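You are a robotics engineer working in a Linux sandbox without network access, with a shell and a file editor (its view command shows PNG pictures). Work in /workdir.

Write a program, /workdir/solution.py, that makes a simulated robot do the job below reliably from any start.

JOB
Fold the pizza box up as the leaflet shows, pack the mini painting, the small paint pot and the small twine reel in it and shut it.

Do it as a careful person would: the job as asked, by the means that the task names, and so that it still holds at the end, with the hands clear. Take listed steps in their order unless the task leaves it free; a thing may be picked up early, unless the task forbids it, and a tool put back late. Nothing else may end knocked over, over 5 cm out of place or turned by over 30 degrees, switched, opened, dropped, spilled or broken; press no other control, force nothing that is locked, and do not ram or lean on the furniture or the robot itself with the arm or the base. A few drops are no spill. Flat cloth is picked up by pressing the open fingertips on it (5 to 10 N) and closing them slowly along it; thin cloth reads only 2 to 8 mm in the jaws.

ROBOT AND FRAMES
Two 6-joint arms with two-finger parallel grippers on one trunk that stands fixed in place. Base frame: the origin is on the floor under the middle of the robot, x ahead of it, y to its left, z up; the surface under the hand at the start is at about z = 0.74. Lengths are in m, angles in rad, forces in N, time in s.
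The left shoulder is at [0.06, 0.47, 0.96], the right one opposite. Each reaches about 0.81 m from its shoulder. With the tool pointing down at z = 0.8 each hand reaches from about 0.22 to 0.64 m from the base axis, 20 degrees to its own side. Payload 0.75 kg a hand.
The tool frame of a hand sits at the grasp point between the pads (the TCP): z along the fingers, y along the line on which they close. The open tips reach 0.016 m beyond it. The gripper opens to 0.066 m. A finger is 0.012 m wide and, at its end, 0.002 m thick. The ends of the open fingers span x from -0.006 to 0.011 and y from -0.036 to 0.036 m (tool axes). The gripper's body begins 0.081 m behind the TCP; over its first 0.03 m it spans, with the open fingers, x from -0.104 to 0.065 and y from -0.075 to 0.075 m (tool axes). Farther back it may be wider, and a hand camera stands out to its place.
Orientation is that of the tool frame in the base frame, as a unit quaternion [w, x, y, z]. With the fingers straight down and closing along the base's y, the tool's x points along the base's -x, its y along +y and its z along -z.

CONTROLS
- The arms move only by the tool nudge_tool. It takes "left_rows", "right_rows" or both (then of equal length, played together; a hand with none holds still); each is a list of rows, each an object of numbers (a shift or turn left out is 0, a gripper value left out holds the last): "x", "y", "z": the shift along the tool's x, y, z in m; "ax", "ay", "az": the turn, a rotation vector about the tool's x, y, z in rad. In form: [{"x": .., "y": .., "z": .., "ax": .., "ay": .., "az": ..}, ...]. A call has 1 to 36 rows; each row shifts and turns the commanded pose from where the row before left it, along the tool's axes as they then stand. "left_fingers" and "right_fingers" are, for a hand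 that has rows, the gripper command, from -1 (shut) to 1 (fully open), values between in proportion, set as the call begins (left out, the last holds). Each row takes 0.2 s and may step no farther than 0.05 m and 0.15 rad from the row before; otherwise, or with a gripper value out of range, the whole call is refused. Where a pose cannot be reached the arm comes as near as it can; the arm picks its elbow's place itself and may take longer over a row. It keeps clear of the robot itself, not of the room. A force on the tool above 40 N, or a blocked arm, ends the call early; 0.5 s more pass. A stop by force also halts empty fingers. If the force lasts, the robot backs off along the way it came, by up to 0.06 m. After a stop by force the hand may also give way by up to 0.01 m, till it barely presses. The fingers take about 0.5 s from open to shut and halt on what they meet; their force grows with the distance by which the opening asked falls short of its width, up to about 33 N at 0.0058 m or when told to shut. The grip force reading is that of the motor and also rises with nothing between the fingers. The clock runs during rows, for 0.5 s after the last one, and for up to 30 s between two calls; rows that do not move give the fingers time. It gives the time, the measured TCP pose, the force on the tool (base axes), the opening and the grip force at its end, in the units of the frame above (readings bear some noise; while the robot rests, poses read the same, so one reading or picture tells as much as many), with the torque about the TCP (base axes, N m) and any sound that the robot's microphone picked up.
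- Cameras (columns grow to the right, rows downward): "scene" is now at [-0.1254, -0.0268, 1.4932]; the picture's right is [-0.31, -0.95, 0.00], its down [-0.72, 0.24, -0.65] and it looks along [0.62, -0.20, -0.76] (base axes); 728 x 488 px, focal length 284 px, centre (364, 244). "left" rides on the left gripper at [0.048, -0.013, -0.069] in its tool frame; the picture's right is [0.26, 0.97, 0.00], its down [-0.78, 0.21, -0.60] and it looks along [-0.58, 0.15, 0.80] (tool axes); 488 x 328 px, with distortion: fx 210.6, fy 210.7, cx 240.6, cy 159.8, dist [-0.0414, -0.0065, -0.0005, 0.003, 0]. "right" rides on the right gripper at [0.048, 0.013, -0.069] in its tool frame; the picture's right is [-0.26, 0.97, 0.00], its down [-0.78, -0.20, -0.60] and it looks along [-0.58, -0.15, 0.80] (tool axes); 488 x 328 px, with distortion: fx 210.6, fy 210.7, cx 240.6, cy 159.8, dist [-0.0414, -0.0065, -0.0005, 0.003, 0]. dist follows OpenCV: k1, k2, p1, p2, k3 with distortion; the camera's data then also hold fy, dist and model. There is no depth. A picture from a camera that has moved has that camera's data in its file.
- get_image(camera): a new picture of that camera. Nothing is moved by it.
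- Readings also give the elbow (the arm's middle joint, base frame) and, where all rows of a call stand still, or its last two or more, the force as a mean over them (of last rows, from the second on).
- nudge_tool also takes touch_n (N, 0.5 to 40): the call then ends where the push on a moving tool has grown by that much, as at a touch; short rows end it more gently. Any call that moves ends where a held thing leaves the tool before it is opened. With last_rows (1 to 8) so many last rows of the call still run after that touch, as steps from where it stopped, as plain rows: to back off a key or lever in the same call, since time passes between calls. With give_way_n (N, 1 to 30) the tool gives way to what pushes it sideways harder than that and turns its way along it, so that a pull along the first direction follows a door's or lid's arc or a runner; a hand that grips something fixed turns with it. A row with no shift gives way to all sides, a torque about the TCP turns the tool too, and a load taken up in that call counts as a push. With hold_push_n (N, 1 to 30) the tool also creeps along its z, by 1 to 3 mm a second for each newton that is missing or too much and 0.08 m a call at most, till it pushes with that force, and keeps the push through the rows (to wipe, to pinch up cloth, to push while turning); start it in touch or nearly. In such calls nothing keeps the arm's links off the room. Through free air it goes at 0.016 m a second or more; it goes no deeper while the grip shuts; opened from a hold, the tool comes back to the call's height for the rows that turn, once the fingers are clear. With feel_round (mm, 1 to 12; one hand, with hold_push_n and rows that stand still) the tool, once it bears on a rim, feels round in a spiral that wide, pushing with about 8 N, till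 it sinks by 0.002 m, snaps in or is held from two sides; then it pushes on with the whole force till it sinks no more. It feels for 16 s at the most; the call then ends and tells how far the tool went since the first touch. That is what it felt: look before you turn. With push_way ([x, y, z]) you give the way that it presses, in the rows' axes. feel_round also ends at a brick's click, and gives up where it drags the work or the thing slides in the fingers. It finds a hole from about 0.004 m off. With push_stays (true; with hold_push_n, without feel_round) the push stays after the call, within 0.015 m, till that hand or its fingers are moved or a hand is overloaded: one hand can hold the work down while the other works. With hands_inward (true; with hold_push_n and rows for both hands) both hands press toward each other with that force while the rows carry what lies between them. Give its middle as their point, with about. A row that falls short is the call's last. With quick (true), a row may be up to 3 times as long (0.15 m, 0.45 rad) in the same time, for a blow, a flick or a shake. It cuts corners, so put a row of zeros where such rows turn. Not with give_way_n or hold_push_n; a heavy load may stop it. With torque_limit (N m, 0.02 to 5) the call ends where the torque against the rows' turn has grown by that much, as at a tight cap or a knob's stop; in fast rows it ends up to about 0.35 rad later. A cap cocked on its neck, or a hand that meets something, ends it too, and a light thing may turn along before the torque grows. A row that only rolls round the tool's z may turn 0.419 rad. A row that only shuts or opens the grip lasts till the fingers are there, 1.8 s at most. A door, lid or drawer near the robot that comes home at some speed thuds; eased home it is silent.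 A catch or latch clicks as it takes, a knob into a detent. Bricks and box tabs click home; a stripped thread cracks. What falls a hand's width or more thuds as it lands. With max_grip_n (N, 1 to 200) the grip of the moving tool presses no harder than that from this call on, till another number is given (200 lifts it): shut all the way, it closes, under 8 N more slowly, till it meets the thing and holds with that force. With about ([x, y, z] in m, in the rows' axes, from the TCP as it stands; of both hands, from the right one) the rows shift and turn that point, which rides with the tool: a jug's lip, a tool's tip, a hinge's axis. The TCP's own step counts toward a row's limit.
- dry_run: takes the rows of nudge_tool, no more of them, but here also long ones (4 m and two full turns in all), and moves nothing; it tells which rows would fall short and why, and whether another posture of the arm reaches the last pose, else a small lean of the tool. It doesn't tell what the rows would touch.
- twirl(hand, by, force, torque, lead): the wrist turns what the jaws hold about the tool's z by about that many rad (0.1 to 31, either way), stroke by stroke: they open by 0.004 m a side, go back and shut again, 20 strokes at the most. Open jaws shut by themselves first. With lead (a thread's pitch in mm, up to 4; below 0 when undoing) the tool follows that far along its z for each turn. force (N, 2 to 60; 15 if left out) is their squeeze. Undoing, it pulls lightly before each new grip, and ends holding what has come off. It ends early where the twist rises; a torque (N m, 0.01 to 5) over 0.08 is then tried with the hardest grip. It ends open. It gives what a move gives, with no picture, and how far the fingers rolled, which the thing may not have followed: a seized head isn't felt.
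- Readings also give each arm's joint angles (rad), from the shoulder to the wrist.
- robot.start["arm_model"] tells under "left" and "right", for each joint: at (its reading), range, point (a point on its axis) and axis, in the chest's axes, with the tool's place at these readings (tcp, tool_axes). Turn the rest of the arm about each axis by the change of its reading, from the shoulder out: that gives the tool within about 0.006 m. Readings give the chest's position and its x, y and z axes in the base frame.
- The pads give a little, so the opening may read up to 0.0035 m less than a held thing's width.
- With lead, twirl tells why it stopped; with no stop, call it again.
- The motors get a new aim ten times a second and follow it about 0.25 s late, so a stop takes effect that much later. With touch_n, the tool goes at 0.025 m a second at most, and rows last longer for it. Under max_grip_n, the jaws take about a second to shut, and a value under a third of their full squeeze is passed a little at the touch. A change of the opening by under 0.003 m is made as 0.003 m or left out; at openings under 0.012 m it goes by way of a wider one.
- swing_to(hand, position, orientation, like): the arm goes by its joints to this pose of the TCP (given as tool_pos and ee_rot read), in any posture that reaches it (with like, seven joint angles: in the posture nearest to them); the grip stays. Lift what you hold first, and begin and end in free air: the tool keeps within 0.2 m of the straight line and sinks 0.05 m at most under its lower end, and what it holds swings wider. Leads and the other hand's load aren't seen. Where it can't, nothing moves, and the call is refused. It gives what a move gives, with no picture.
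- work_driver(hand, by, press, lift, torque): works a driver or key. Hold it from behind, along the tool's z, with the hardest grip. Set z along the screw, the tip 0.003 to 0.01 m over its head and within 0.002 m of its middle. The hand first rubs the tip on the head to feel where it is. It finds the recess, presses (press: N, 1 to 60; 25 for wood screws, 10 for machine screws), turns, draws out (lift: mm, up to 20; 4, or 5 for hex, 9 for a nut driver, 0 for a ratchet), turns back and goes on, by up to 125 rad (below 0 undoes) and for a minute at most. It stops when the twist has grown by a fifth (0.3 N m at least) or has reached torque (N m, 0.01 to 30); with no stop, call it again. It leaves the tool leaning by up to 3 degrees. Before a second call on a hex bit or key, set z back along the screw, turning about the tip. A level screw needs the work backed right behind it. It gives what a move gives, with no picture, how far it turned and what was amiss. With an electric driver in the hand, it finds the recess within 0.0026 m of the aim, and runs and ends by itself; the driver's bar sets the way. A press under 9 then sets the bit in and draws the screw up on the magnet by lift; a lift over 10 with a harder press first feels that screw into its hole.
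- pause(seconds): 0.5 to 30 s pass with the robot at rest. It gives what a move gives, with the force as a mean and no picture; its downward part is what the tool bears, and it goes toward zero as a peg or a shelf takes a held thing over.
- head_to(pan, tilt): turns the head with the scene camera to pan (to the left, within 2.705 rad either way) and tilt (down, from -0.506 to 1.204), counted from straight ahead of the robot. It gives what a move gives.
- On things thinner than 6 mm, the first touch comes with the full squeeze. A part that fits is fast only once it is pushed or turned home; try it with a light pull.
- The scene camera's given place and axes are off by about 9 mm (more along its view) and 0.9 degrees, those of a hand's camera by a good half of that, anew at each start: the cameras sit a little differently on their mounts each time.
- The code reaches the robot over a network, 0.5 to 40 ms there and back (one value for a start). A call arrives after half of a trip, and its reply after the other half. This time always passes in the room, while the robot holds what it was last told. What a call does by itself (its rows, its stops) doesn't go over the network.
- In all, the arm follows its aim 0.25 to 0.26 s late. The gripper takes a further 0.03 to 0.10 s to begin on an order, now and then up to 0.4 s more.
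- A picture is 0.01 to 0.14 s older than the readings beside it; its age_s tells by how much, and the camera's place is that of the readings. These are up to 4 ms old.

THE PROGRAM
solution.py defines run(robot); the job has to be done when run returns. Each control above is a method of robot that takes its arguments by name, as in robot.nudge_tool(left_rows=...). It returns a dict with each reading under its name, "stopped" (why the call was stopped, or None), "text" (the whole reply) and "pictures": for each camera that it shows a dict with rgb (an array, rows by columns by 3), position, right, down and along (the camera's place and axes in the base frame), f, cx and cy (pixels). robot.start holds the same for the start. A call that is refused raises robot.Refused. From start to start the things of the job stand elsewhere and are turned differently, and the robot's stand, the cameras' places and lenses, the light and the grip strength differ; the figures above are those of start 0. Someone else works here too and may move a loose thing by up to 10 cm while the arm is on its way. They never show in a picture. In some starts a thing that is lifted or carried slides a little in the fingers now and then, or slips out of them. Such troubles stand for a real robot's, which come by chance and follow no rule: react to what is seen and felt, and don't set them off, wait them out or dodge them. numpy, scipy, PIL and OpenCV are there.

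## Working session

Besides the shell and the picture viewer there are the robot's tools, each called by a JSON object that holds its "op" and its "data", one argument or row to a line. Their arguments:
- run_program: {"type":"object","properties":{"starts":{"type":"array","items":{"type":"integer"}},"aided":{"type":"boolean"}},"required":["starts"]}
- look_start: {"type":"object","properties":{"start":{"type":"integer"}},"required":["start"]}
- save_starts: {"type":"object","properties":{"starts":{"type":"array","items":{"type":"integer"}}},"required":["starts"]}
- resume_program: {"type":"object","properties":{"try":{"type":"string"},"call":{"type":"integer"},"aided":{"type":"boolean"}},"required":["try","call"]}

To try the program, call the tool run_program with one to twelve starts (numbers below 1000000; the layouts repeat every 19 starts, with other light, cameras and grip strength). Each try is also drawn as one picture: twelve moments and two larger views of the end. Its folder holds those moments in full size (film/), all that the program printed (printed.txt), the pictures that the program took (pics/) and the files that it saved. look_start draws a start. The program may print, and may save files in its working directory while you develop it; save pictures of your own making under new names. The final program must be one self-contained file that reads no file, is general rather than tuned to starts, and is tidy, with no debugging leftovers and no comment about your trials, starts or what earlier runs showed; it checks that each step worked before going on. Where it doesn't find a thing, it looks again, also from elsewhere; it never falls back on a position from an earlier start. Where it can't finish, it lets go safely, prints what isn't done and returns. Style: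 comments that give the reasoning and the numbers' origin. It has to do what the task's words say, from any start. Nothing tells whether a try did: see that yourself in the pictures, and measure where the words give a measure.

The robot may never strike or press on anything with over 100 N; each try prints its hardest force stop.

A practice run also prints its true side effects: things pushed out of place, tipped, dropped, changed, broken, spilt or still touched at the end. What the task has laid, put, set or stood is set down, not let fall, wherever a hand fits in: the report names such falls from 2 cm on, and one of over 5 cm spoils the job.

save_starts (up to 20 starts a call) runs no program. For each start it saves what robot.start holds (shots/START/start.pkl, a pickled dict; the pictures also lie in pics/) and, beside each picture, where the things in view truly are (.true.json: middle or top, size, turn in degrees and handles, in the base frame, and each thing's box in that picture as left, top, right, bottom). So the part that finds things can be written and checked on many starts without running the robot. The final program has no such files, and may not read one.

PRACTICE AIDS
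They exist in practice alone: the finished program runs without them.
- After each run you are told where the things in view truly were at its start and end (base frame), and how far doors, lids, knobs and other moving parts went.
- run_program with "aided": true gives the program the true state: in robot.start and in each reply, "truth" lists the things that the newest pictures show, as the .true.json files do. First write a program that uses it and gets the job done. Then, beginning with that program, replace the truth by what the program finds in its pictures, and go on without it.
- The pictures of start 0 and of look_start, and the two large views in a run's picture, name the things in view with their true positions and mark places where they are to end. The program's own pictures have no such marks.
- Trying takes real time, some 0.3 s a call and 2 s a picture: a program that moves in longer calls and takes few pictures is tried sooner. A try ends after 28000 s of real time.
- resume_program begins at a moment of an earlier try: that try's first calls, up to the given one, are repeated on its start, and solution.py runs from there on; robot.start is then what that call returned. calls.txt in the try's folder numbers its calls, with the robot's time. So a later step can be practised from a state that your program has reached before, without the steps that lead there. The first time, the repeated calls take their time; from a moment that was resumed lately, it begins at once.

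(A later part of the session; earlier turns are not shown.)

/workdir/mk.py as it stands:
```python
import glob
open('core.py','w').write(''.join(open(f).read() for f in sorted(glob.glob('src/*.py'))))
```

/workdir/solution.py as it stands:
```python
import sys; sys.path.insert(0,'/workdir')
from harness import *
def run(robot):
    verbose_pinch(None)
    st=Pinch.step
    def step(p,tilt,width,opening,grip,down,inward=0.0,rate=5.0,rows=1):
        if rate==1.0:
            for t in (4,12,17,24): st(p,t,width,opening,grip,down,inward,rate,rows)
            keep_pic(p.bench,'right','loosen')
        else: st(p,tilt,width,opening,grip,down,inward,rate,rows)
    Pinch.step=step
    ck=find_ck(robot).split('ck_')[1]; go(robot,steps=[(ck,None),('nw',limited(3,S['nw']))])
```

```bash
cd /workdir; wc -l src/*.py harness.py solution.py mk.py; cat src/a_base.py
```

```text
   238 src/a_base.py
   266 src/b_arm.py
   374 src/c_box.py
    86 src/d_room.py
   371 src/e_job.py
   446 src/f_fold.py
   176 harness.py
    12 solution.py
     2 mk.py
  1971 total
import contextlib
import itertools
import re

import cv2
import numpy as np
from scipy.ndimage import map_coordinates
from scipy.spatial.transform import Rotation

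MM = 0.001
TABLE = 0.74                    # height of the table top (given)
CARD = 0.003                    # thickness of the card
HANDS = ("left", "right")
UP = np.array([0.0, 0.0, 1.0])


class Stuck(Exception):
    """A step could not be done; the message says which."""


class Stopped(Exception):
    """A move ended early on force."""


class Slipped(Stopped):
    """A move ended early because something left the jaws; the argument is the rest of the move."""


# ---------------------------------------------------------------- geometry

def unit(v):
    v = np.asarray(v, float)
    return v / (np.linalg.norm(v, axis=-1, keepdims=True) + 1e-12)


def rot(v):
    """Rotation matrix of a rotation vector."""
    return cv2.Rodrigues(np.array(v, float))[0]


def rotvec(R):
    return Rotation.from_matrix(R).as_rotvec()


def turn_in_plane(a, i, j):
    """Rotation matrices, one for each angle in a, that turn axis i toward axis j."""
    R = np.zeros(np.shape(a) + (3, 3))
    R[..., 3 - i - j, 3 - i - j] = 1
    R[..., i, i] = R[..., j, j] = np.cos(a)
    R[..., j, i] = np.sin(a)
    R[..., i, j] = -np.sin(a)
    return R


def rot_z(a):
    return turn_in_plane(a, 0, 1)


def rot_y(a):
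    return turn_in_plane(a, 2, 0)


def wrap(a):
    return (a + np.pi) % (2 * np.pi) - np.pi


def sind(a):
    return np.sin(np.radians(a))


def cosd(a):
    return np.cos(np.radians(a))


def tool_axes(along, closing):
    """Orientation of a tool whose fingers point `along` and close on `closing`."""
    z = unit(along)
    y = unit(closing - z * np.dot(closing, z))
    return np.column_stack([np.cross(y, z), y, z])


DOWN = tool_axes(-UP, np.array([0.0, 1.0, 0.0]))


# ---------------------------------------------------------------- cameras

class Camera:
    """Pinhole camera with lens distortion; R's columns are right, down and along."""

    def __init__(self, R, t, lens):
        self.R, self.t, self.lens = R, t, lens

    @staticmethod
    def of(picture):
        axes = np.array([picture["right"], picture["down"], picture["along"]], float).T
        u, _, vt = np.linalg.svd(axes)
        lens = (picture["f"], picture.get("fy", picture["f"]), picture["cx"], picture["cy"],
                *picture.get("dist", np.zeros(5)))
        return Camera(u @ vt, np.array(picture["position"], float), lens)

    def moved(self, x):
        """The camera shifted by x[:3] and turned by the rotation vector x[3:]."""
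        return Camera(rot(x[3:]) @ self.R, self.t + x[:3], self.lens)

    def carried(self, p, R):
        """The camera, given in a frame, as seen from outside that frame (p, R)."""
        return Camera(R @ self.R, p + R @ self.t, self.lens)

    def depth(self, points):
        return (points - self.t) @ self.R[:, 2]

    def project(self, points):
        fx, fy, cx, cy, k1, k2, p1, p2, k3 = self.lens
        q = (np.asarray(points, float) - self.t) @ self.R
        z = np.maximum(q[..., 2], 1e-3)
        x, y = q[..., 0] / z, q[..., 1] / z
        r2 = np.minimum(x * x + y * y, 3.0)     # beyond this the lens polynomial folds back
        g = 1 + r2 * (k1 + r2 * (k2 + r2 * k3))
        return np.stack([fx * (x * g + 2 * p1 * x * y + p2 * (r2 + 2 * x * x)) + cx,
                         fy * (y * g + 2 * p2 * x * y + p1 * (r2 + 2 * y * y)) + cy], -1)

    def rays(self, pixels):
        fx, fy, cx, cy = self.lens[:4]
        K = np.array([[fx, 0, cx], [0, fy, cy], [0, 0, 1.0]])
        pixels = np.asarray(pixels, float).reshape(-1, 1, 2)
        xy = cv2.undistortPoints(pixels, K, np.array(self.lens[4:], float))[:, 0]
        return np.column_stack([xy, np.ones(len(xy))]) @ self.R.T

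    def on_level(self, pixels, z):
        """Where the pixels' rays meet the level plane at height z."""
        d = self.rays(pixels)
        return self.t + d * ((z - self.t[2]) / np.minimum(d[:, 2], -1e-3))[:, None]


def level_view(image, camera, xs, ys, z):
    """The picture resampled on the grid xs (rows) by ys (columns) at height z; NaN off the picture."""
    X, Y = np.meshgrid(xs, ys, indexing="ij")
    at = camera.project(np.stack([X, Y, np.full_like(X, z)], -1)).astype(np.float32)
    return cv2.remap(image.astype(np.float32), at[..., 0], at[..., 1], cv2.INTER_LINEAR,
                     borderMode=cv2.BORDER_CONSTANT, borderValue=(np.nan,) * 3)


def profiles(image, at, tangent, normal, steps):
    """Image values across edges: one row an edge point, averaged over 3 px along the edge."""
    xy = at[:, None] + normal[:, None] * steps[None, :, None]
    return sum(map_coordinates(image, [xy[..., 1] + k * tangent[:, 1:], xy[..., 0] + k * tangent[:, :1]],
                               order=1, mode="nearest") for k in (-1, 0, 1)) / 3


def peaks(score, steps):
    """Place (to a fraction of a step) and height of each row's highest true peak."""
    inner = score[:, 1:-1]
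    is_peak = (inner >= score[:, :-2]) & (inner >= score[:, 2:]) & (score[:, :-2] > 0) & (score[:, 2:] > 0)
    heights = np.where(is_peak, inner, 0)
    i = heights.argmax(1) + 1
    rows = np.arange(len(i))
    a, b, c = score[rows, i - 1], score[rows, i], score[rows, i + 1]
    fraction = np.clip(0.5 * (a - c) / np.minimum(a - 2 * b + c, -1e-9), -1, 1)
    return steps[i] + fraction * (steps[1] - steps[0]), heights[rows, i - 1]


def robust_fit(residuals, start, scale, steps):
    """Gauss-Newton steps with Cauchy weights. residuals(x) gives (measurements, priors)."""
    x = np.array(start, float)
    for _ in range(steps):
        r, prior = residuals(x)
        weights = np.r_[1 / np.sqrt(1 + (r / scale) ** 2), np.ones(len(prior))]
        now = np.r_[r, prior]
        J = np.column_stack([np.concatenate(residuals(x + d)) - now for d in np.eye(len(x)) * 1e-5]) / 1e-5
        step = np.linalg.lstsq(J * weights[:, None], -now * weights, rcond=None)[0]
        x += step
        if np.abs(step).max() < 2e-5:
            break
    return x


class Shot:
    """A picture, with its colours scaled so that the bare table reads (1, 1, 1)."""

    def __init__(self, name, picture, joints=None, width=None):
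        self.name, self.joints, self.width = name, joints, width
        self.given = Camera.of(picture)
        raw = np.asarray(picture["rgb"], np.float32)
        self.rgb = raw / self.table_colour(raw)
        smooth = cv2.GaussianBlur(self.rgb, (0, 0), 0.65)
        self.light = smooth.mean(-1)    # table 1, card 0.8 and less in shade, robot under 0.4
        self.tint = tint_of(smooth)     # card 0.15 to 0.25, table and robot 0, tray -0.08

    def table_colour(self, raw):
        # Of the bright pixels that look onto the work area, the table's are the least brown
        # ones but for the bluish tray, which is darker.
        rows, cols = np.mgrid[2:raw.shape[0]:6, 2:raw.shape[1]:6].reshape(2, -1)
        spots = self.given.on_level(np.column_stack([cols, rows]), TABLE)
        seen = raw[rows, cols]
        near = (spots[:, 0] > 0.15) & (spots[:, 0] < 0.75) & (np.abs(spots[:, 1] + 0.1) < 0.6)
        seen = seen[near] if near.sum() > 100 else seen
        seen = seen[seen.mean(1) > 0.7 * np.percentile(seen.mean(1), 90)]
        brown = np.log((seen[:, 0] + 1) / (seen[:, 2] + 1))
        return np.median(seen[brown < np.percentile(brown, 10) + 0.12], 0) + 1

    def shows(self, pixels, margin=4):
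        rows, cols = self.light.shape
        return ((pixels > margin) & (pixels < np.array([cols, rows]) - 1 - margin)).all(-1)


def tint_of(rgb):
    """How much redder than blue a colour is, whatever the light on it."""
    return (rgb[..., 0] - rgb[..., 2]) / (rgb[..., 0] + rgb[..., 2] + 0.1)


def best_match(votes, xs, ys, shapes):
    """Slides each of shapes {turn: square array} over a top view. Best (x, y, turn) and its score."""
    best = (None, -np.inf)
    for turn, shape in shapes.items():
        score = cv2.filter2D(votes.astype(np.float32), -1, shape.astype(np.float32),
                             borderType=cv2.BORDER_CONSTANT) / shape[shape > 0].sum()
        i, j = np.unravel_index(score.argmax(), score.shape)
        if score[i, j] > best[1]:
            best = (np.array([xs[i], ys[j], turn]), float(score[i, j]))
    return best


def drawn(polygons, cell, half):
    """The polygons (m, about the middle) filled in on a square top view of 2 half + 1 cells."""
    shape = np.zeros((2 * half + 1,) * 2, np.uint8)
    for corners in polygons:
        corners = np.round((corners[:, 1::-1] / cell + half) * 16).astype(np.int32)
        cv2.fillPoly(shape, [corners], 1, shift=4)
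    return shape


def disc(cells):
    return cv2.getStructuringElement(cv2.MORPH_ELLIPSE, (2 * cells + 1,) * 2)


def ringed(shape, cells):
    """1 on the shape and -1 on a ring round it."""
    return 2.0 * shape - cv2.dilate(shape, disc(cells))
```

```bash
cd /workdir; cat src/b_arm.py
```

```text
# ---------------------------------------------------------------- the arms

# Link lengths and joint ranges, read off robot.start["arm_model"] with all joints turned to 0.
UPPER_ARM = np.array([0.0595, 0.0, 0.3])
FOREARM = 0.3
WRIST_TO_TCP = 0.1997
JOINT_LOW = np.array([-3.054, -1.815, 0.035, -3.054, -1.832, -3.054])
JOINT_HIGH = np.array([3.054, 1.221, 3.106, 3.054, 2.199, 3.054])
STIFFNESS = np.array([50.0, 290.0, 240.0, 78.0, 45.0, 15.0])   # N m/rad, from pressing on the table
OPEN = 0.066                    # widest opening (given)
TIP = np.array([0.0027, 0.0, 0.017])    # middle of the fingertips in the tool frame

# The three straight edges of a finger's outline in its hand's picture (tool frame, y counted
# from the finger's pad), triangulated from pictures at several openings: the outer edge, the tip
# and the inner edge.
FINGER_EDGES = np.array([[[14.88, 17.51, -20.0], [7.54, 2.41, 15.86]],
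                         [[7.54, 0.10, 15.86], [-2.18, 0.10, 15.89]],
                         [[-2.18, 0.10, 15.89], [-14.98, 3.60, -20.0]]]) * MM


def finger_outline(width):
    """Points on both fingers' outlines, their edges' directions and the fingers' sides."""
    points, directions, sides = [], [], []
    for side in (1, -1):
        mirror = np.array([1, side, 1])
        for (a, b), n in zip(FINGER_EDGES, (10, 6, 10)):
            for s in np.linspace(0.15, 0.85, n):
                points.append((a + (b - a) * s) * mirror + [0, side * width / 2, 0])
                directions.append(unit(b - a) * mirror)
                sides.append(side)
    return np.array(points), np.array(directions), np.array(sides)


class Arm:
    """Kinematics of one arm, with the errors of its readings once they have been measured.

    Joints are counted waist, shoulder, elbow, forearm roll, wrist pitch, tool roll, all
    right-handed (the left arm's readings count its rolls the other way round)."""

    def __init__(self, name, start):
        self.name = name
        self.sign = 1 if name == "right" else -1
        self.shoulder = np.array([0.06, -0.47 * self.sign, 0.96])
        self.offsets = np.zeros(6)      # true joint angles less their readings, where it works now
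        self.usual_offsets = np.zeros(6)    # the same on average
        self.mount = np.zeros(6)        # the camera's true place on the hand less the given one
        self.read(start)
        p, R = self.forward(self.joints)
        seen = Camera.of(start["pictures"][name])
        self.given_camera = Camera(R.T @ seen.R, R.T @ (seen.t - p), seen.lens)
        self.aim = self.joints.copy()   # the joint angles last commanded
        self.goal = self.joints.copy()  # the true joint angles last asked for
        self.heading = np.zeros(6)      # the way each joint last turned
        self.lost = False               # after a stop the command is known only roughly

    def read(self, reply):
        j = reply[self.name + "_joint angles"]
        s = self.sign
        self.joints = np.array([s * j[0], j[1], j[3], s * j[4], j[5], s * j[6]])
        # The position is read five times finer than the joints' rounding gives it: use that.
        missing = np.array(reply[self.name + "_tool_pos"]) - self.forward(self.joints)[0]
        self.joints[:3] += np.linalg.lstsq(self.jacobian(self.joints)[:, :3], missing, rcond=0.05)[0]
        self.width = reply[self.name + "_width"]
        self.squeeze = reply[self.name + "_grip_force"]
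        self.force = np.linalg.norm(reply[self.name + "_contact_force"])

    def links(self, q):
        """The turns of upper arm, forearm and hand, and the elbow and wrist; q may be an array of postures."""
        upper = rot_z(q[..., 0]) @ rot_y(q[..., 1])
        fore = upper @ rot_y(q[..., 2]) @ rot_z(q[..., 3])
        elbow = self.shoulder + upper @ UPPER_ARM
        return upper, fore, fore @ rot_y(q[..., 4]) @ rot_z(q[..., 5]), elbow, elbow + fore[..., 2] * FOREARM

    def forward(self, q):
        _, _, hand, _, wrist = self.links(q)
        return wrist + hand[..., 2] * WRIST_TO_TCP, hand

    def frames(self, q):
        """The tool's pose, and the joints' axes with a point on each."""
        upper, fore, hand, elbow, wrist = self.links(q)
        axes = np.array([UP, upper[:, 1], upper[:, 1], fore[:, 2], fore[:, 1], hand[:, 2]])
        pivots = np.array([self.shoulder, self.shoulder, elbow, wrist, wrist, wrist])
        return wrist + hand[:, 2] * WRIST_TO_TCP, hand, axes, pivots

    def hull(self, q, width):
        """Points on the hand's outside in one or more postures."""
        p, R = self.forward(q)
        return p[..., None, :] + hand_hull(width) @ np.swapaxes(R, -1, -2)

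    def jacobian(self, q, point=np.zeros(3)):
        p, R, axes, pivots = self.frames(q)
        return np.cross(axes, p + R @ point - pivots).T

    def inverse(self, p, R):
        """True joint angles (elbow up, wrist bent down) for a tool pose, or for arrays of them.

        Out of reach the elbow comes out bent backward, the more the farther: see ease."""
        w = p - R[..., 2] * WRIST_TO_TCP - self.shoulder
        a, b = np.linalg.norm(UPPER_ARM), FOREARM
        cosine = ((w * w).sum(-1) - a * a - b * b) / (2 * a * b)
        bend = np.arccos(np.clip(cosine, -1, 1)) - np.maximum(cosine - 1, 0)
        crank = np.arctan2(UPPER_ARM[0], UPPER_ARM[2])
        waist = np.arctan2(w[..., 1], w[..., 0])
        shoulder = (np.arctan2(np.hypot(w[..., 0], w[..., 1]), w[..., 2])
                    - np.arctan2(b * np.sin(bend), a + b * np.cos(bend)) - crank)
        elbow = bend + crank
        M = np.swapaxes(rot_z(waist) @ rot_y(shoulder + elbow), -1, -2) @ R
        return np.stack([waist, shoulder, elbow, np.arctan2(M[..., 1, 2], M[..., 0, 2]),
                         np.arccos(np.clip(M[..., 2, 2], -1, 1)),
                         np.arctan2(M[..., 2, 1], -M[..., 2, 0])], -1)

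    def ease(self, q):
        """How far (rad) postures are from the joints' stops, a straight elbow and a straight wrist."""
        q = q - self.offsets
        return np.minimum(np.minimum(q - JOINT_LOW, JOINT_HIGH - q).min(-1),
                          np.minimum(q[..., 2] - 0.45, q[..., 4] - 0.2))

    def reach(self, p, R):
        """The posture for a pose that the arm is really to take."""
        q = self.inverse(p, R)
        if self.ease(q) < -0.2:
            raise Stuck("the %s arm does not reach" % self.name)
        return q

    def pose(self):
        """Where the tool truly is."""
        return self.forward(self.joints + self.offsets)

    def camera(self, q):
        return self.given_camera.moved(self.mount).carried(*self.forward(q))

    def correct(self, offsets):
        self.goal = self.goal + offsets - self.offsets
        self.offsets = offsets

    def lag(self, q, heading):
        """By how much the command has to lead the joints, as measured over a few hundred moves.

        Friction holds each joint back by a fixed angle; shoulder and elbow also sag and rub
        more the more weight they carry."""
        p, _, _, pivots = self.frames(q)
        out = np.hypot(*(np.array([pivots[2], pivots[3], p]) - self.shoulder)[:, :2].T)
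        load = out @ [6.9, 7.8, 3.4]    # N m at the shoulder, from the links' weights
        sag = np.array([0, -0.0028 * load, -0.0053, 0, -0.001, 0])
        rub = np.array([0.0024, 0.0055 + 0.0012 * load, 0.0072, 0.0033, 0.0037, 0.003])
        return sag + rub * heading

    def pressing(self, p, R, point, force, before, most=32):
        """The posture that puts the tool's `point` at p, and the strain that pushes with force.

        The force reading includes the joints' friction, up to 25 N of it, and a call ends at
        40 N. So a hand that bears on something gets only half of its lead for friction, on the
        way from the posture `before`, and the push is cut to what keeps the reading at `most` N."""
        q = self.reach(p - R @ point, R)
        J = self.jacobian(q, point)
        lead = (self.lag(q, self.new_heading(q - before)) - self.lag(q, 0)) / 2
        read = np.linalg.solve(np.vstack([J, self.frames(q)[2].T]).T, STIFFNESS * lead)[:3]
        shares = np.linspace(1, 0.3, 36)
        fits = np.linalg.norm(shares[:, None] * force + read, axis=1) <= most
        force = force * (shares[fits.argmax()] if fits.any() else shares[-1])
        return q, J.T @ force / STIFFNESS - lead

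    def new_heading(self, turn):
        return np.where(np.abs(turn) > 0.0008, np.sign(turn), self.heading)


def finger(side, width):
    """The inner edge of one fingertip, in the tool frame."""
    return TIP + [0, side * width / 2, 0]


def hand_hull(width):
    """Points on the hand's outside (tool frame), from its given size and from side pictures."""
    points = []
    for z, x0, x1, thick in ((16, -2, 8, 2.4), (-2, -9, 11, 10), (-20, -15, 15, 17.5), (-45, -20, 34, 24),
                             (-75, -20, 34, 24)):
        points += [(x, s * (width / MM / 2 + t), z) for x in (x0, x1) for s in (1, -1) for t in (0, thick)]
    points += itertools.product((-22, 22), (-75, -35, 35, 75), (-81, -111))     # rail
    points += itertools.product((-104, -65), (-25, 25), (-81, -135))            # housing at its back
    points += itertools.product((40, 65), (-25, 25), (-58, -85))                # camera
    points += itertools.product((-32, 32), (-32, 32), (-150, -190, -230))       # wrist
    return np.array(points) * MM


def between(start, end, step=0.02, turn=0.1):
    """Poses along a straight move, at most `step` m and `turn` rad apart, without the first."""
    (p0, R0), (p1, R1) = start, end
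    way = rotvec(R1 @ R0.T)
    n = int(max(1, np.ceil(np.linalg.norm(p1 - p0) / step), np.ceil(np.linalg.norm(way) / turn)))
    return [(p0 + (p1 - p0) * i / n, rot(way * i / n) @ R0) for i in range(1, n + 1)]


class Hands:
    """Moves the true tools, by turning wished poses into rows for nudge_tool."""

    def __init__(self, robot):
        self.robot = robot
        self.arms = {name: Arm(name, robot.start) for name in HANDS}
        self.heard = ""

    def note(self, reply):
        for arm in self.arms.values():
            arm.read(reply)
        self.heard += reply["text"]
        return reply

    def shot(self, name):
        picture = self.robot.get_image(camera=name)["pictures"][name]
        arm = self.arms.get(name)
        return Shot(name, picture, arm.joints.copy(), arm.width) if arm else Shot(name, picture)

    def swing(self, arm, p, R):
        """The one move to an absolute pose: afterwards the commanded pose is known exactly."""
        x, y, z, w = Rotation.from_matrix(R).as_quat()
        q = arm.inverse(p, R)
        like = [arm.sign * q[0], q[1], 0.0, q[2], arm.sign * q[3], q[4], arm.sign * q[5]]
        self.note(self.robot.swing_to(hand=arm.name, position=p.tolist(), orientation=[w, x, y, z],
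                                      like=[float(a) for a in like]))
        arm.aim, arm.goal, arm.lost = q, arm.joints + arm.offsets, False

    def rows(self, arm, postures):
        """Rows that take the true joints through the postures, each a q or a (q, strain); and whose each row is."""
        p0, R0 = arm.forward(arm.aim)
        rows, owners = [], []
        for k, q in enumerate(postures):
            q, strain = q if isinstance(q, tuple) else (q, np.zeros(6))
            arm.heading = arm.new_heading(q - arm.goal)
            arm.goal = q
            arm.aim = q + strain - arm.offsets + arm.lag(q, arm.heading)
            for p, R in between((p0, R0), arm.forward(arm.aim), 0.048, 0.145):
                values = np.r_[R0.T @ (p - p0), rotvec(R0.T @ R)]
                rows.append(dict(zip(("x", "y", "z", "ax", "ay", "az"), values.tolist())))
                owners.append(k)
                p0, R0 = p, R
        return rows, owners

    def play(self, arm, postures, width=None, **options):
        """Takes an arm through true postures; width is an opening set at the start."""
        rows, owners = self.rows(arm, postures)
        if width is not None:
            options[arm.name + "_fingers"] = float(np.clip(2 * width / OPEN - 1, -1, 1))
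        for first in range(0, len(rows), 36):
            reply = self.note(self.robot.nudge_tool(**{arm.name + "_rows": rows[first:first + 36]}, **options))
            # What a row falls short by is dropped from the command, and a stop resets both hands'.
            arm.lost |= "out of reach" in reply["text"]
            if reply["stopped"]:
                for each in self.arms.values():
                    each.aim, each.goal = each.joints + each.lag(each.joints, 0), each.joints + each.offsets
                    each.heading, each.lost = np.zeros(6), True
                if "left the tool" not in reply["stopped"]:
                    raise Stopped(reply["stopped"])
                row = re.search(r"in row (\d+)", reply["stopped"])
                raise Slipped(postures[owners[min(first + int(row[1]), len(rows)) - 1 if row else -1]:])

    def move(self, arm, poses, width=None, step=0.012, turn=0.1, **options):
        """Straight moves through poses (p, R), `step` m and `turn` rad a row."""
        path = [arm.forward(arm.goal)]
        for pose in poses:
            path += between(path[-1], pose, step, turn)
        self.play(arm, [arm.reach(*pose) for pose in path[1:]], width, **options)

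    def grip(self, arm, width, **options):
        """Sets the opening and gives the fingers the second that they may need."""
        self.play(arm, [arm.goal] * 3, width, **options)
```

```bash
cd /workdir; cat src/e_job.py
```

```text
# ---------------------------------------------------------------- working on the box

PARK = {"left": np.array([0.28, 0.50, 1.03]), "right": np.array([0.28, -0.55, 1.03])}  # out of the scene's view
HOVER = 80              # mm from the table to the fingertips, between two moves; the walls are 51 high
EASE_AS_LENGTH = 0.06   # m of room that count as much as 1 rad of a joint's ease
ROOMY, AMPLE = 0.008, 0.022     # room with which the box is left where it is, and beyond which more is no gain
U, V = np.eye(3)[:2]


class Pose:
    """A hand's pose in the box's frame: the tool's `point` lies `at` (mm) and pushes with `force` (N)."""

    def __init__(self, at, R, point=TIP, force=(0, 0, 0), width=OPEN):
        self.at, self.R, self.point = np.array(at, float), R, point
        self.force, self.width = np.array(force, float), width

    def but(self, at=None, force=(0, 0, 0)):
        return Pose(self.at if at is None else at, self.R, self.point, force, self.width)

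    def at_height(self, z):
        return self.but(np.r_[self.at[:2], z])

    def hover(self):
        return self.at_height(max(self.at[2], HOVER))

    def tool(self, place):
        """The tool's (p, R) with the box at a place, or at each of many."""
        turn = rot_z(place[..., 2])
        origin = np.stack([place[..., 0], place[..., 1], np.full(place.shape[:-1], TABLE)], -1)
        return origin + turn @ (self.at * MM - self.R @ self.point), turn @ self.R


def blended(poses, step):
    """The Poses after the first, with more of them in between, so that they lie `step` m apart at most."""
    path = []
    for a, b in zip(poses, poses[1:]):
        steps = between((a.at * MM, a.R), (b.at * MM, b.R), step)
        for k, (_, R) in enumerate(steps, 1):
            at, point, force = (x + (y - x) * k / len(steps) for x, y in ((a.at, b.at), (a.point, b.point), (a.force, b.force)))
            path.append(Pose(at, R, point, force, b.width))
    return path


def leaning(toward_u, toward_v, closing):
    """A tool that points down while its body leans by so many degrees toward u and v."""
    return tool_axes(-np.r_[np.tan(np.radians([toward_u, toward_v])), 1], np.array(closing, float))


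class Bench(Hands):
    """Knows where the box is, moves it where there is room, and brings the hands to it."""

    def __init__(self, robot):
        super().__init__(robot)
        self.left, self.right = self.arms["left"], self.arms["right"]
        self.box = self.room = self.scene_error = None
        self.looked = None      # the arm that looked last, and its posture then
        self.pinned = None      # the arm that holds the box down, and the posture in which it does
        self.carrying = False
        self.undone = []        # what could not be made sure of

    # ---- finding out

    def from_above(self):
        shot = self.shot("scene")
        return shot, shot.given.moved(self.scene_error)

    def find_things(self):
        """Finds the flat blank and what stands round it; turns the head until all of it is seen."""
        for aside in (None, 0.0, -0.35, 0.35):
            if aside is not None:
                self.note(self.robot.head_to(pan=aside, tilt=0.9))
            above = self.shot("scene")
            self.box, fit = find_box(above, above.given, [Box([0.4, -0.1, 0])], np.arange(-60, 61, 2), 0.35)
            self.room = Room(above, above.given, self.box)
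            if fit > 0.45 and self.room.tray is not None and self.room.leaflet is not None:
                return above
        raise Stuck("the blank, the tray and the leaflet were not all found")

    def survey_postures(self, arm, count):
        """Postures, as unlike as can be, from which the arm's camera sees much of the blank."""
        outline = self.box.points(EDGES[0][::4], EDGES[2][::4])
        found = []
        for turn, lean, way, x, y, z in itertools.product(
                np.radians(range(-120, 121, 60)), (0.15, 0.55), np.radians(range(0, 360, 60)),
                (0.31, 0.38), self.box.place[1] + np.array([-0.12, 0.04, 0.2]), (0.84, 0.9)):
            p = np.array([x, y, z])
            R = rot(lean * np.array([np.cos(way), np.sin(way), 0])) @ rot_z(turn) @ DOWN
            q = arm.inverse(p, R)
            # As long as the arm's errors are unknown, it needs 4 cm of room.
            if arm.ease(q) < 0.1 or abs(q[3]) > 1.0 or self.room.room_at(arm.hull(q, OPEN)).min() < 0.04:
                continue
            camera = arm.given_camera.carried(p, R)
            at = camera.project(outline)
            lowest = np.where(np.abs(at[:, 0] - 240) < 80, 310, 130)    # the fingers fill the lower corners
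            seen = (at > 10).all(1) & (at[:, 0] < 478) & (at[:, 1] < lowest)
            found.append((np.sum(seen / np.linalg.norm(outline - camera.t, axis=1)), q))
        found.sort(key=lambda entry: -entry[0])
        good = [q for _, q in found[:max(count * 4, len(found) // 4)]]
        chosen = good[:1]
        while len(chosen) < min(count, len(good)):
            chosen.append(max(good, key=lambda q: min(np.linalg.norm((q - c) * [2, 1, 1, 2, 2, 0.5])
                                                      for c in chosen)))
        return sorted(chosen, key=lambda q: q[5])

    def survey(self):
        """Finds the blank, and measures on it the errors of the cameras and of the joint readings."""
        for arm in self.arms.values():
            self.swing(arm, PARK[arm.name], DOWN)
        for _ in range(3):
            above = self.find_things()
            camera, _ = fit_camera_to_box(above, above.given, self.box, (6, 3, 2))
            views = self.views_of_blank(self.right) + self.views_of_blank(self.left)
            again = self.shot("scene")
            good, bad = Matches(again, camera, self.box, 2).tally(camera, self.box)
            if bad > 0.5 * good:
                continue        # someone has moved the blank meanwhile
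            if min(sum(shot.name == name for shot, _ in views) for name in HANDS) < 3:
                continue
            self.scene_error, self.box, misfit = calibrate(self.arms, above, camera, self.box, views)
            room = Room(*self.from_above(), self.box)
            if misfit < 0.6 and room.tray is not None and room.leaflet is not None:
                self.room = room
                for arm in self.arms.values():
                    arm.correct(arm.usual_offsets)
                return
        raise Stuck("the cameras could not be measured on the blank")

    def views_of_blank(self, arm):
        shots, views = [], []
        for q in self.survey_postures(arm, 7):
            self.travel(arm, q, OPEN)
            shots.append(self.shot(arm.name))
        self.park(arm)
        arm.mount = fit_mount(arm, shots)
        for shot in shots:
            fits = [fit_camera_to_box(shot, arm.camera(shot.joints).moved(np.r_[0, 0, 0, 0, 0, turn]), self.box,
                                      (30, 16, 8, 4, 2)) for turn in (0, -0.07, 0.07)]
            camera, agreeing = max(fits, key=lambda fit: fit[1])
            if agreeing > 60:
                views.append((shot, camera))
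        return views

    def look(self, arm=None, guesses=()):
        """Measures the box anew, and with an arm's camera that arm's errors in its present posture."""
        for _ in range(3):
            above, camera = self.from_above()
            box, play, share = track(self.box, above, camera, guesses, arm, arm and self.shot(arm.name))
            if share > 0.6:
                self.box = box
                if arm:
                    arm.correct(arm.usual_offsets + play)
                self.looked = (arm, arm.goal) if arm else None
                return
            for each in self.arms.values():     # look again with nothing in the way
                self.park(each)
            arm = None
        raise Stuck("the box is not as it should look")

    # ---- moving the hands

    def play(self, arm, postures, width=None, **options):
        """Card that springs out from between the jaws ends a call, and the other hand's push: both are taken up again."""
        self.looked = None
        for _ in range(4):
            try:
                return super().play(arm, postures, width, **options)
            except Slipped as slip:
                if self.carrying:
                    raise
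                postures = slip.args[0]
                if self.pinned and self.pinned[0] is not arm:
                    super().play(*self.pinned)
        raise Stopped("the card keeps springing out of the jaws")

    def clearance(self, arm, postures):
        """The least room that the hand has in each of the postures."""
        hull = arm.hull(np.array(postures), OPEN)
        room = np.minimum(self.room.room_at(hull), hull[..., 2] - TABLE)
        other = self.left if arm is self.right else self.right
        card = self.box.cloud()
        for points, radius, below in ((other.hull(other.goal, OPEN), 0.035, False),
                                      (card[card[:, 2] > TABLE + 0.01], 0.02, True)):
            apart = hull[:, :, None] - points
            if below:       # the hand is not to pass under any card either
                gap = np.maximum(np.linalg.norm(apart[..., :2], axis=-1) - radius, apart[..., 2])
            else:
                gap = np.linalg.norm(apart, axis=-1) - radius
            room = np.minimum(room, gap.min(-1, initial=1.0))
        return room.min(-1)

    def travel(self, arm, q, width=None):
        """By the joints to a posture in free air, on a way lifted as far as is needed."""
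        if arm.lost:
            self.swing(arm, *arm.forward(arm.joints))
        needed = min(0.015, *self.clearance(arm, [arm.goal, q])) - 0.002
        ways = []
        for lift in (0.0, 0.03, 0.06, 0.1, 0.15):
            stops = [arm.goal, q]
            for end in stops[:2] if lift else ():
                p, R = arm.forward(end)
                raised = arm.inverse(p + lift * (UP + 0.3 * unit(PARK[arm.name] - p)), R)
                stops.insert(-1, raised if arm.ease(raised) > -0.1 and abs(raised - end).max() < 1.5 else end)
            path = []
            for a, b in zip(stops, stops[1:]):
                n = int(max(1, np.ceil(np.abs((b - a) / [1, 1, 1, 1.6, 1.6, 2]).max() / 0.06)))
                path += [a + (b - a) * i / n for i in range(1, n + 1)]
            ways.append((self.clearance(arm, path).min(), path))
            if ways[-1][0] >= needed:
                break
        self.play(arm, max(ways, key=lambda way: way[0])[1] + [q], width)

    def park(self, arm):
        q = arm.inverse(PARK[arm.name], DOWN)
        if np.abs(q - arm.goal).max() > 0.1:
            self.travel(arm, q)

    def follow(self, arm, poses, width=None, step=0.012, **options):
        """Straight moves through Poses."""
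        self.move(arm, [pose.tool(self.box.place) for pose in poses], width, step, **options)

    def push(self, arm, poses, width=None, most=32, **options):
        """A row for each of the Poses, with its force. Returns the postures."""
        postures, q = [], arm.goal
        for pose in poses:
            p, R = pose.tool(self.box.place)
            postures.append(arm.pressing(p + R @ pose.point, R, pose.point, self.box.R @ pose.force, q, most))
            q = postures[-1][0]
        self.play(arm, postures, width, **options)
        return postures

    def where(self, arm, point=TIP):
        """Where a point of the tool truly is, in the box's frame (mm)."""
        p, R = arm.pose()
        return (p + R @ point - self.box.origin) @ self.box.R / MM

    def hold_down(self, arm, pose, force):
        """Pins the card to the table with the shut fingertips."""
        self.follow(arm, [pose.at_height(9)], 0.0, max_grip_n=200)
        self.push(arm, [pose.but(force=-UP * f) for f in (2, 5, 9)])
        pose = self.landed(arm, pose, pose.at[2] + 1.5)
        self.pinned = arm, self.push(arm, [pose.but(force=-UP * f) for f in (0.7 * force, force)], most=29)

    def landed(self, arm, pose, highest):
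        """The pose moved to where its point has come down, which from now on counts as where it was sent.

        Against a fingertip that sticks the arm is stiff, some 8 N a mm: pushes have to start from there."""
        at = self.where(arm, pose.point)
        pose = pose.but(np.r_[at[:2], min(at[2], highest)])
        arm.goal = arm.reach(*pose.tool(self.box.place))
        return pose

    def withdraw(self, arm, width=None, way=UP):
        """Backs the hand out, upward unless told otherwise, whatever it may brush against."""
        if self.pinned and self.pinned[0] is arm:
            self.pinned = None
        for _ in range(3):
            p, R = arm.forward(arm.goal)
            rise = max(0.01, TABLE + (HOVER + 15) * MM - p[2]) / way[2]
            with contextlib.suppress(Stopped):
                return self.move(arm, [(p + way * 0.003, R), (p + way * rise, R)], width, max_grip_n=200)
            width = OPEN        # it may have caught hold of something

    # ---- placing the box

    def room_for(self, work, places):
        """The least room (m) that the work [(arm, Poses)] has with the box at each of the places."""
        least = np.full(len(places), 1.0)
        for arm, poses in work:
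            q = None
            for pose in poses:
                before, q = q, arm.inverse(*pose.tool(places))
                if before is not None:      # the tool cannot roll through its stop
                    q[:, 5] = before[:, 5] + wrap(q[:, 5] - before[:, 5])
                hull, commanded = arm.hull(q, pose.width), arm.hull(q - arm.offsets, pose.width)
                room = np.minimum(self.room.room_at(hull), self.room.from_plate(commanded))
                room = np.where(hull[..., 2] < TABLE + 0.004, np.minimum(room, self.room.on_table(hull)), room)
                least = np.minimum(least, np.minimum(room.min(-1), arm.ease(q) * EASE_AS_LENGTH))
        return least

    def room_for_box(self, places, drift=np.zeros(3)):
        points = (self.box.points(EDGES[0][::9], EDGES[2][::9]) - self.box.origin) @ self.box.R + drift
        points = points @ np.swapaxes(rot_z(places[:, 2]), -1, -2) + np.c_[places[:, :2], [TABLE] * len(places)][:, None]
        return np.minimum(self.room.room_at(points).min(-1), self.room.on_table(places) - 0.08)

    def handles(self):
        """Poses in which the right hand can move the box: clamping a side wall, else pressing on the bottom."""
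        clamps = [Pose((s * 91.6, 0, 28), leaning(0, lean, closing), width=0.045)
                  for s, name in ((1, "far side"), (-1, "near side")) if self.box[name] > 65
                  for lean in (-10, -25) for closing in (U, -U)]
        return clamps or [Pose((u, 0, 3), leaning(0, lean, closing), force=-15 * UP, width=0.0)
                          for u in (-40, 0, 50) for lean in (0, -20) for closing in (V, U)]

    def better_place(self, works, drift, least):
        """A handle and the place to which it can bring the box, where a work has more than `least` room."""
        here, handles = self.box.place, self.handles()
        turns = here[2:] if handles[0].force.any() else np.radians(np.arange(-28, 29, 4))  # pressing only slides it
        places = np.array(list(itertools.product(np.arange(0.28, 0.53, 0.008), np.arange(-0.28, 0.03, 0.012), turns)))
        room = np.minimum(self.room_for_box(places, drift) + ROOMY, AMPLE)
        places, room = places[room > least], room[room > least]
        room = np.minimum(room, np.max([self.room_for(work, places) for work in works], axis=0))
        way = np.linalg.norm((places - here) * [1, 1, 0.2], axis=1)
        for k in np.argsort(0.04 * way - room)[:200]:
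            path = np.linspace(here, places[k], 9)
            passing = self.room_for_box(path)
            if room[k] > least and passing.min() > min(passing[0], 0.003) - 0.002:
                grips = [self.room_for([(self.right, [handle, handle.hover()])], path).min() for handle in handles]
                if max(grips) > 0:
                    return handles[np.argmax(np.minimum(grips, 0.015))], places[k]
        return None

    def shift(self, handle, place):
        arm, pressing = self.right, handle.force.any()
        self.park(self.left)
        self.approach(arm, handle)
        places = np.linspace(self.box.place, place, 12)[1:]
        try:
            if pressing:
                # The fingers grip the card better (0.55) than the card grips the table (0.35).
                self.hold_down(arm, handle, -handle.force[2])
                force = handle.force - 0.35 * handle.force[2] * unit(np.r_[place[:2] - self.box.place[:2], 0])
                postures = [arm.pressing(p + R @ TIP, R, TIP, force, arm.goal) for p, R in map(handle.tool, places)]
                self.play(arm, postures + postures[-1:])
            else:
                name = "far side" if handle.at[0] > 0 else "near side"
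                astride = handle.but(handle.at + np.sign(handle.at[0]) * U * 35 * cosd(self.box[name]))
                self.follow(arm, [astride.hover(), astride], handle.width)
                self.follow(arm, [handle, handle], 0.0, max_grip_n=20)
                self.move(arm, list(map(handle.tool, places)), step=0.02)
                self.grip(arm, 0.04, max_grip_n=200)
            self.box = Box(place, self.box.angles)
        except Stopped:
            self.box = Box((self.box.place + place) / 2, self.box.angles)
        self.withdraw(arm, None if pressing else 0.04)
        self.look()

    def approach(self, arm, pose):
        """Brings the hand over a pose and looks from there, unless it has just done that."""
        q = arm.reach(*pose.hover().tool(self.box.place))
        if not (self.looked and self.looked[0] is arm and np.abs(q - self.looked[1]).max() < 0.2):
            self.travel(arm, q, pose.width)
            self.look(arm)
        self.travel(arm, arm.reach(*pose.hover().tool(self.box.place)), pose.width)

    def prepare(self, works, drift=np.zeros(3)):
        """Makes room for one of the works [(arm, Poses)] and brings its hands over their first poses.

        drift is how the work may push the box along. Returns the number of the work chosen."""
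        def rooms():
            here = self.box.place[None]
            return np.minimum([self.room_for(work, here)[0] for work in works],
                              self.room_for_box(here, drift)[0] + ROOMY)

        for _ in range(6):
            room = rooms()
            move = self.better_place(works, drift, room.max() + 0.004) if room.max() < ROOMY else None
            if move:
                self.shift(*move)
                continue
            if room.max() < -0.012:
                raise Stuck("there is no room to work in")
            chosen = int(np.argmax(np.minimum(room, AMPLE)))
            for arm in self.arms.values():
                if all(arm is not used for used, _ in works[chosen]):
                    self.park(arm)
            for arm, poses in works[chosen]:
                self.approach(arm, poses[0])
            if rooms()[chosen] > min(room[chosen], ROOMY) - 0.004:      # else it has been moved meanwhile
                return chosen
        raise Stuck("the box does not stay where it is put")
```

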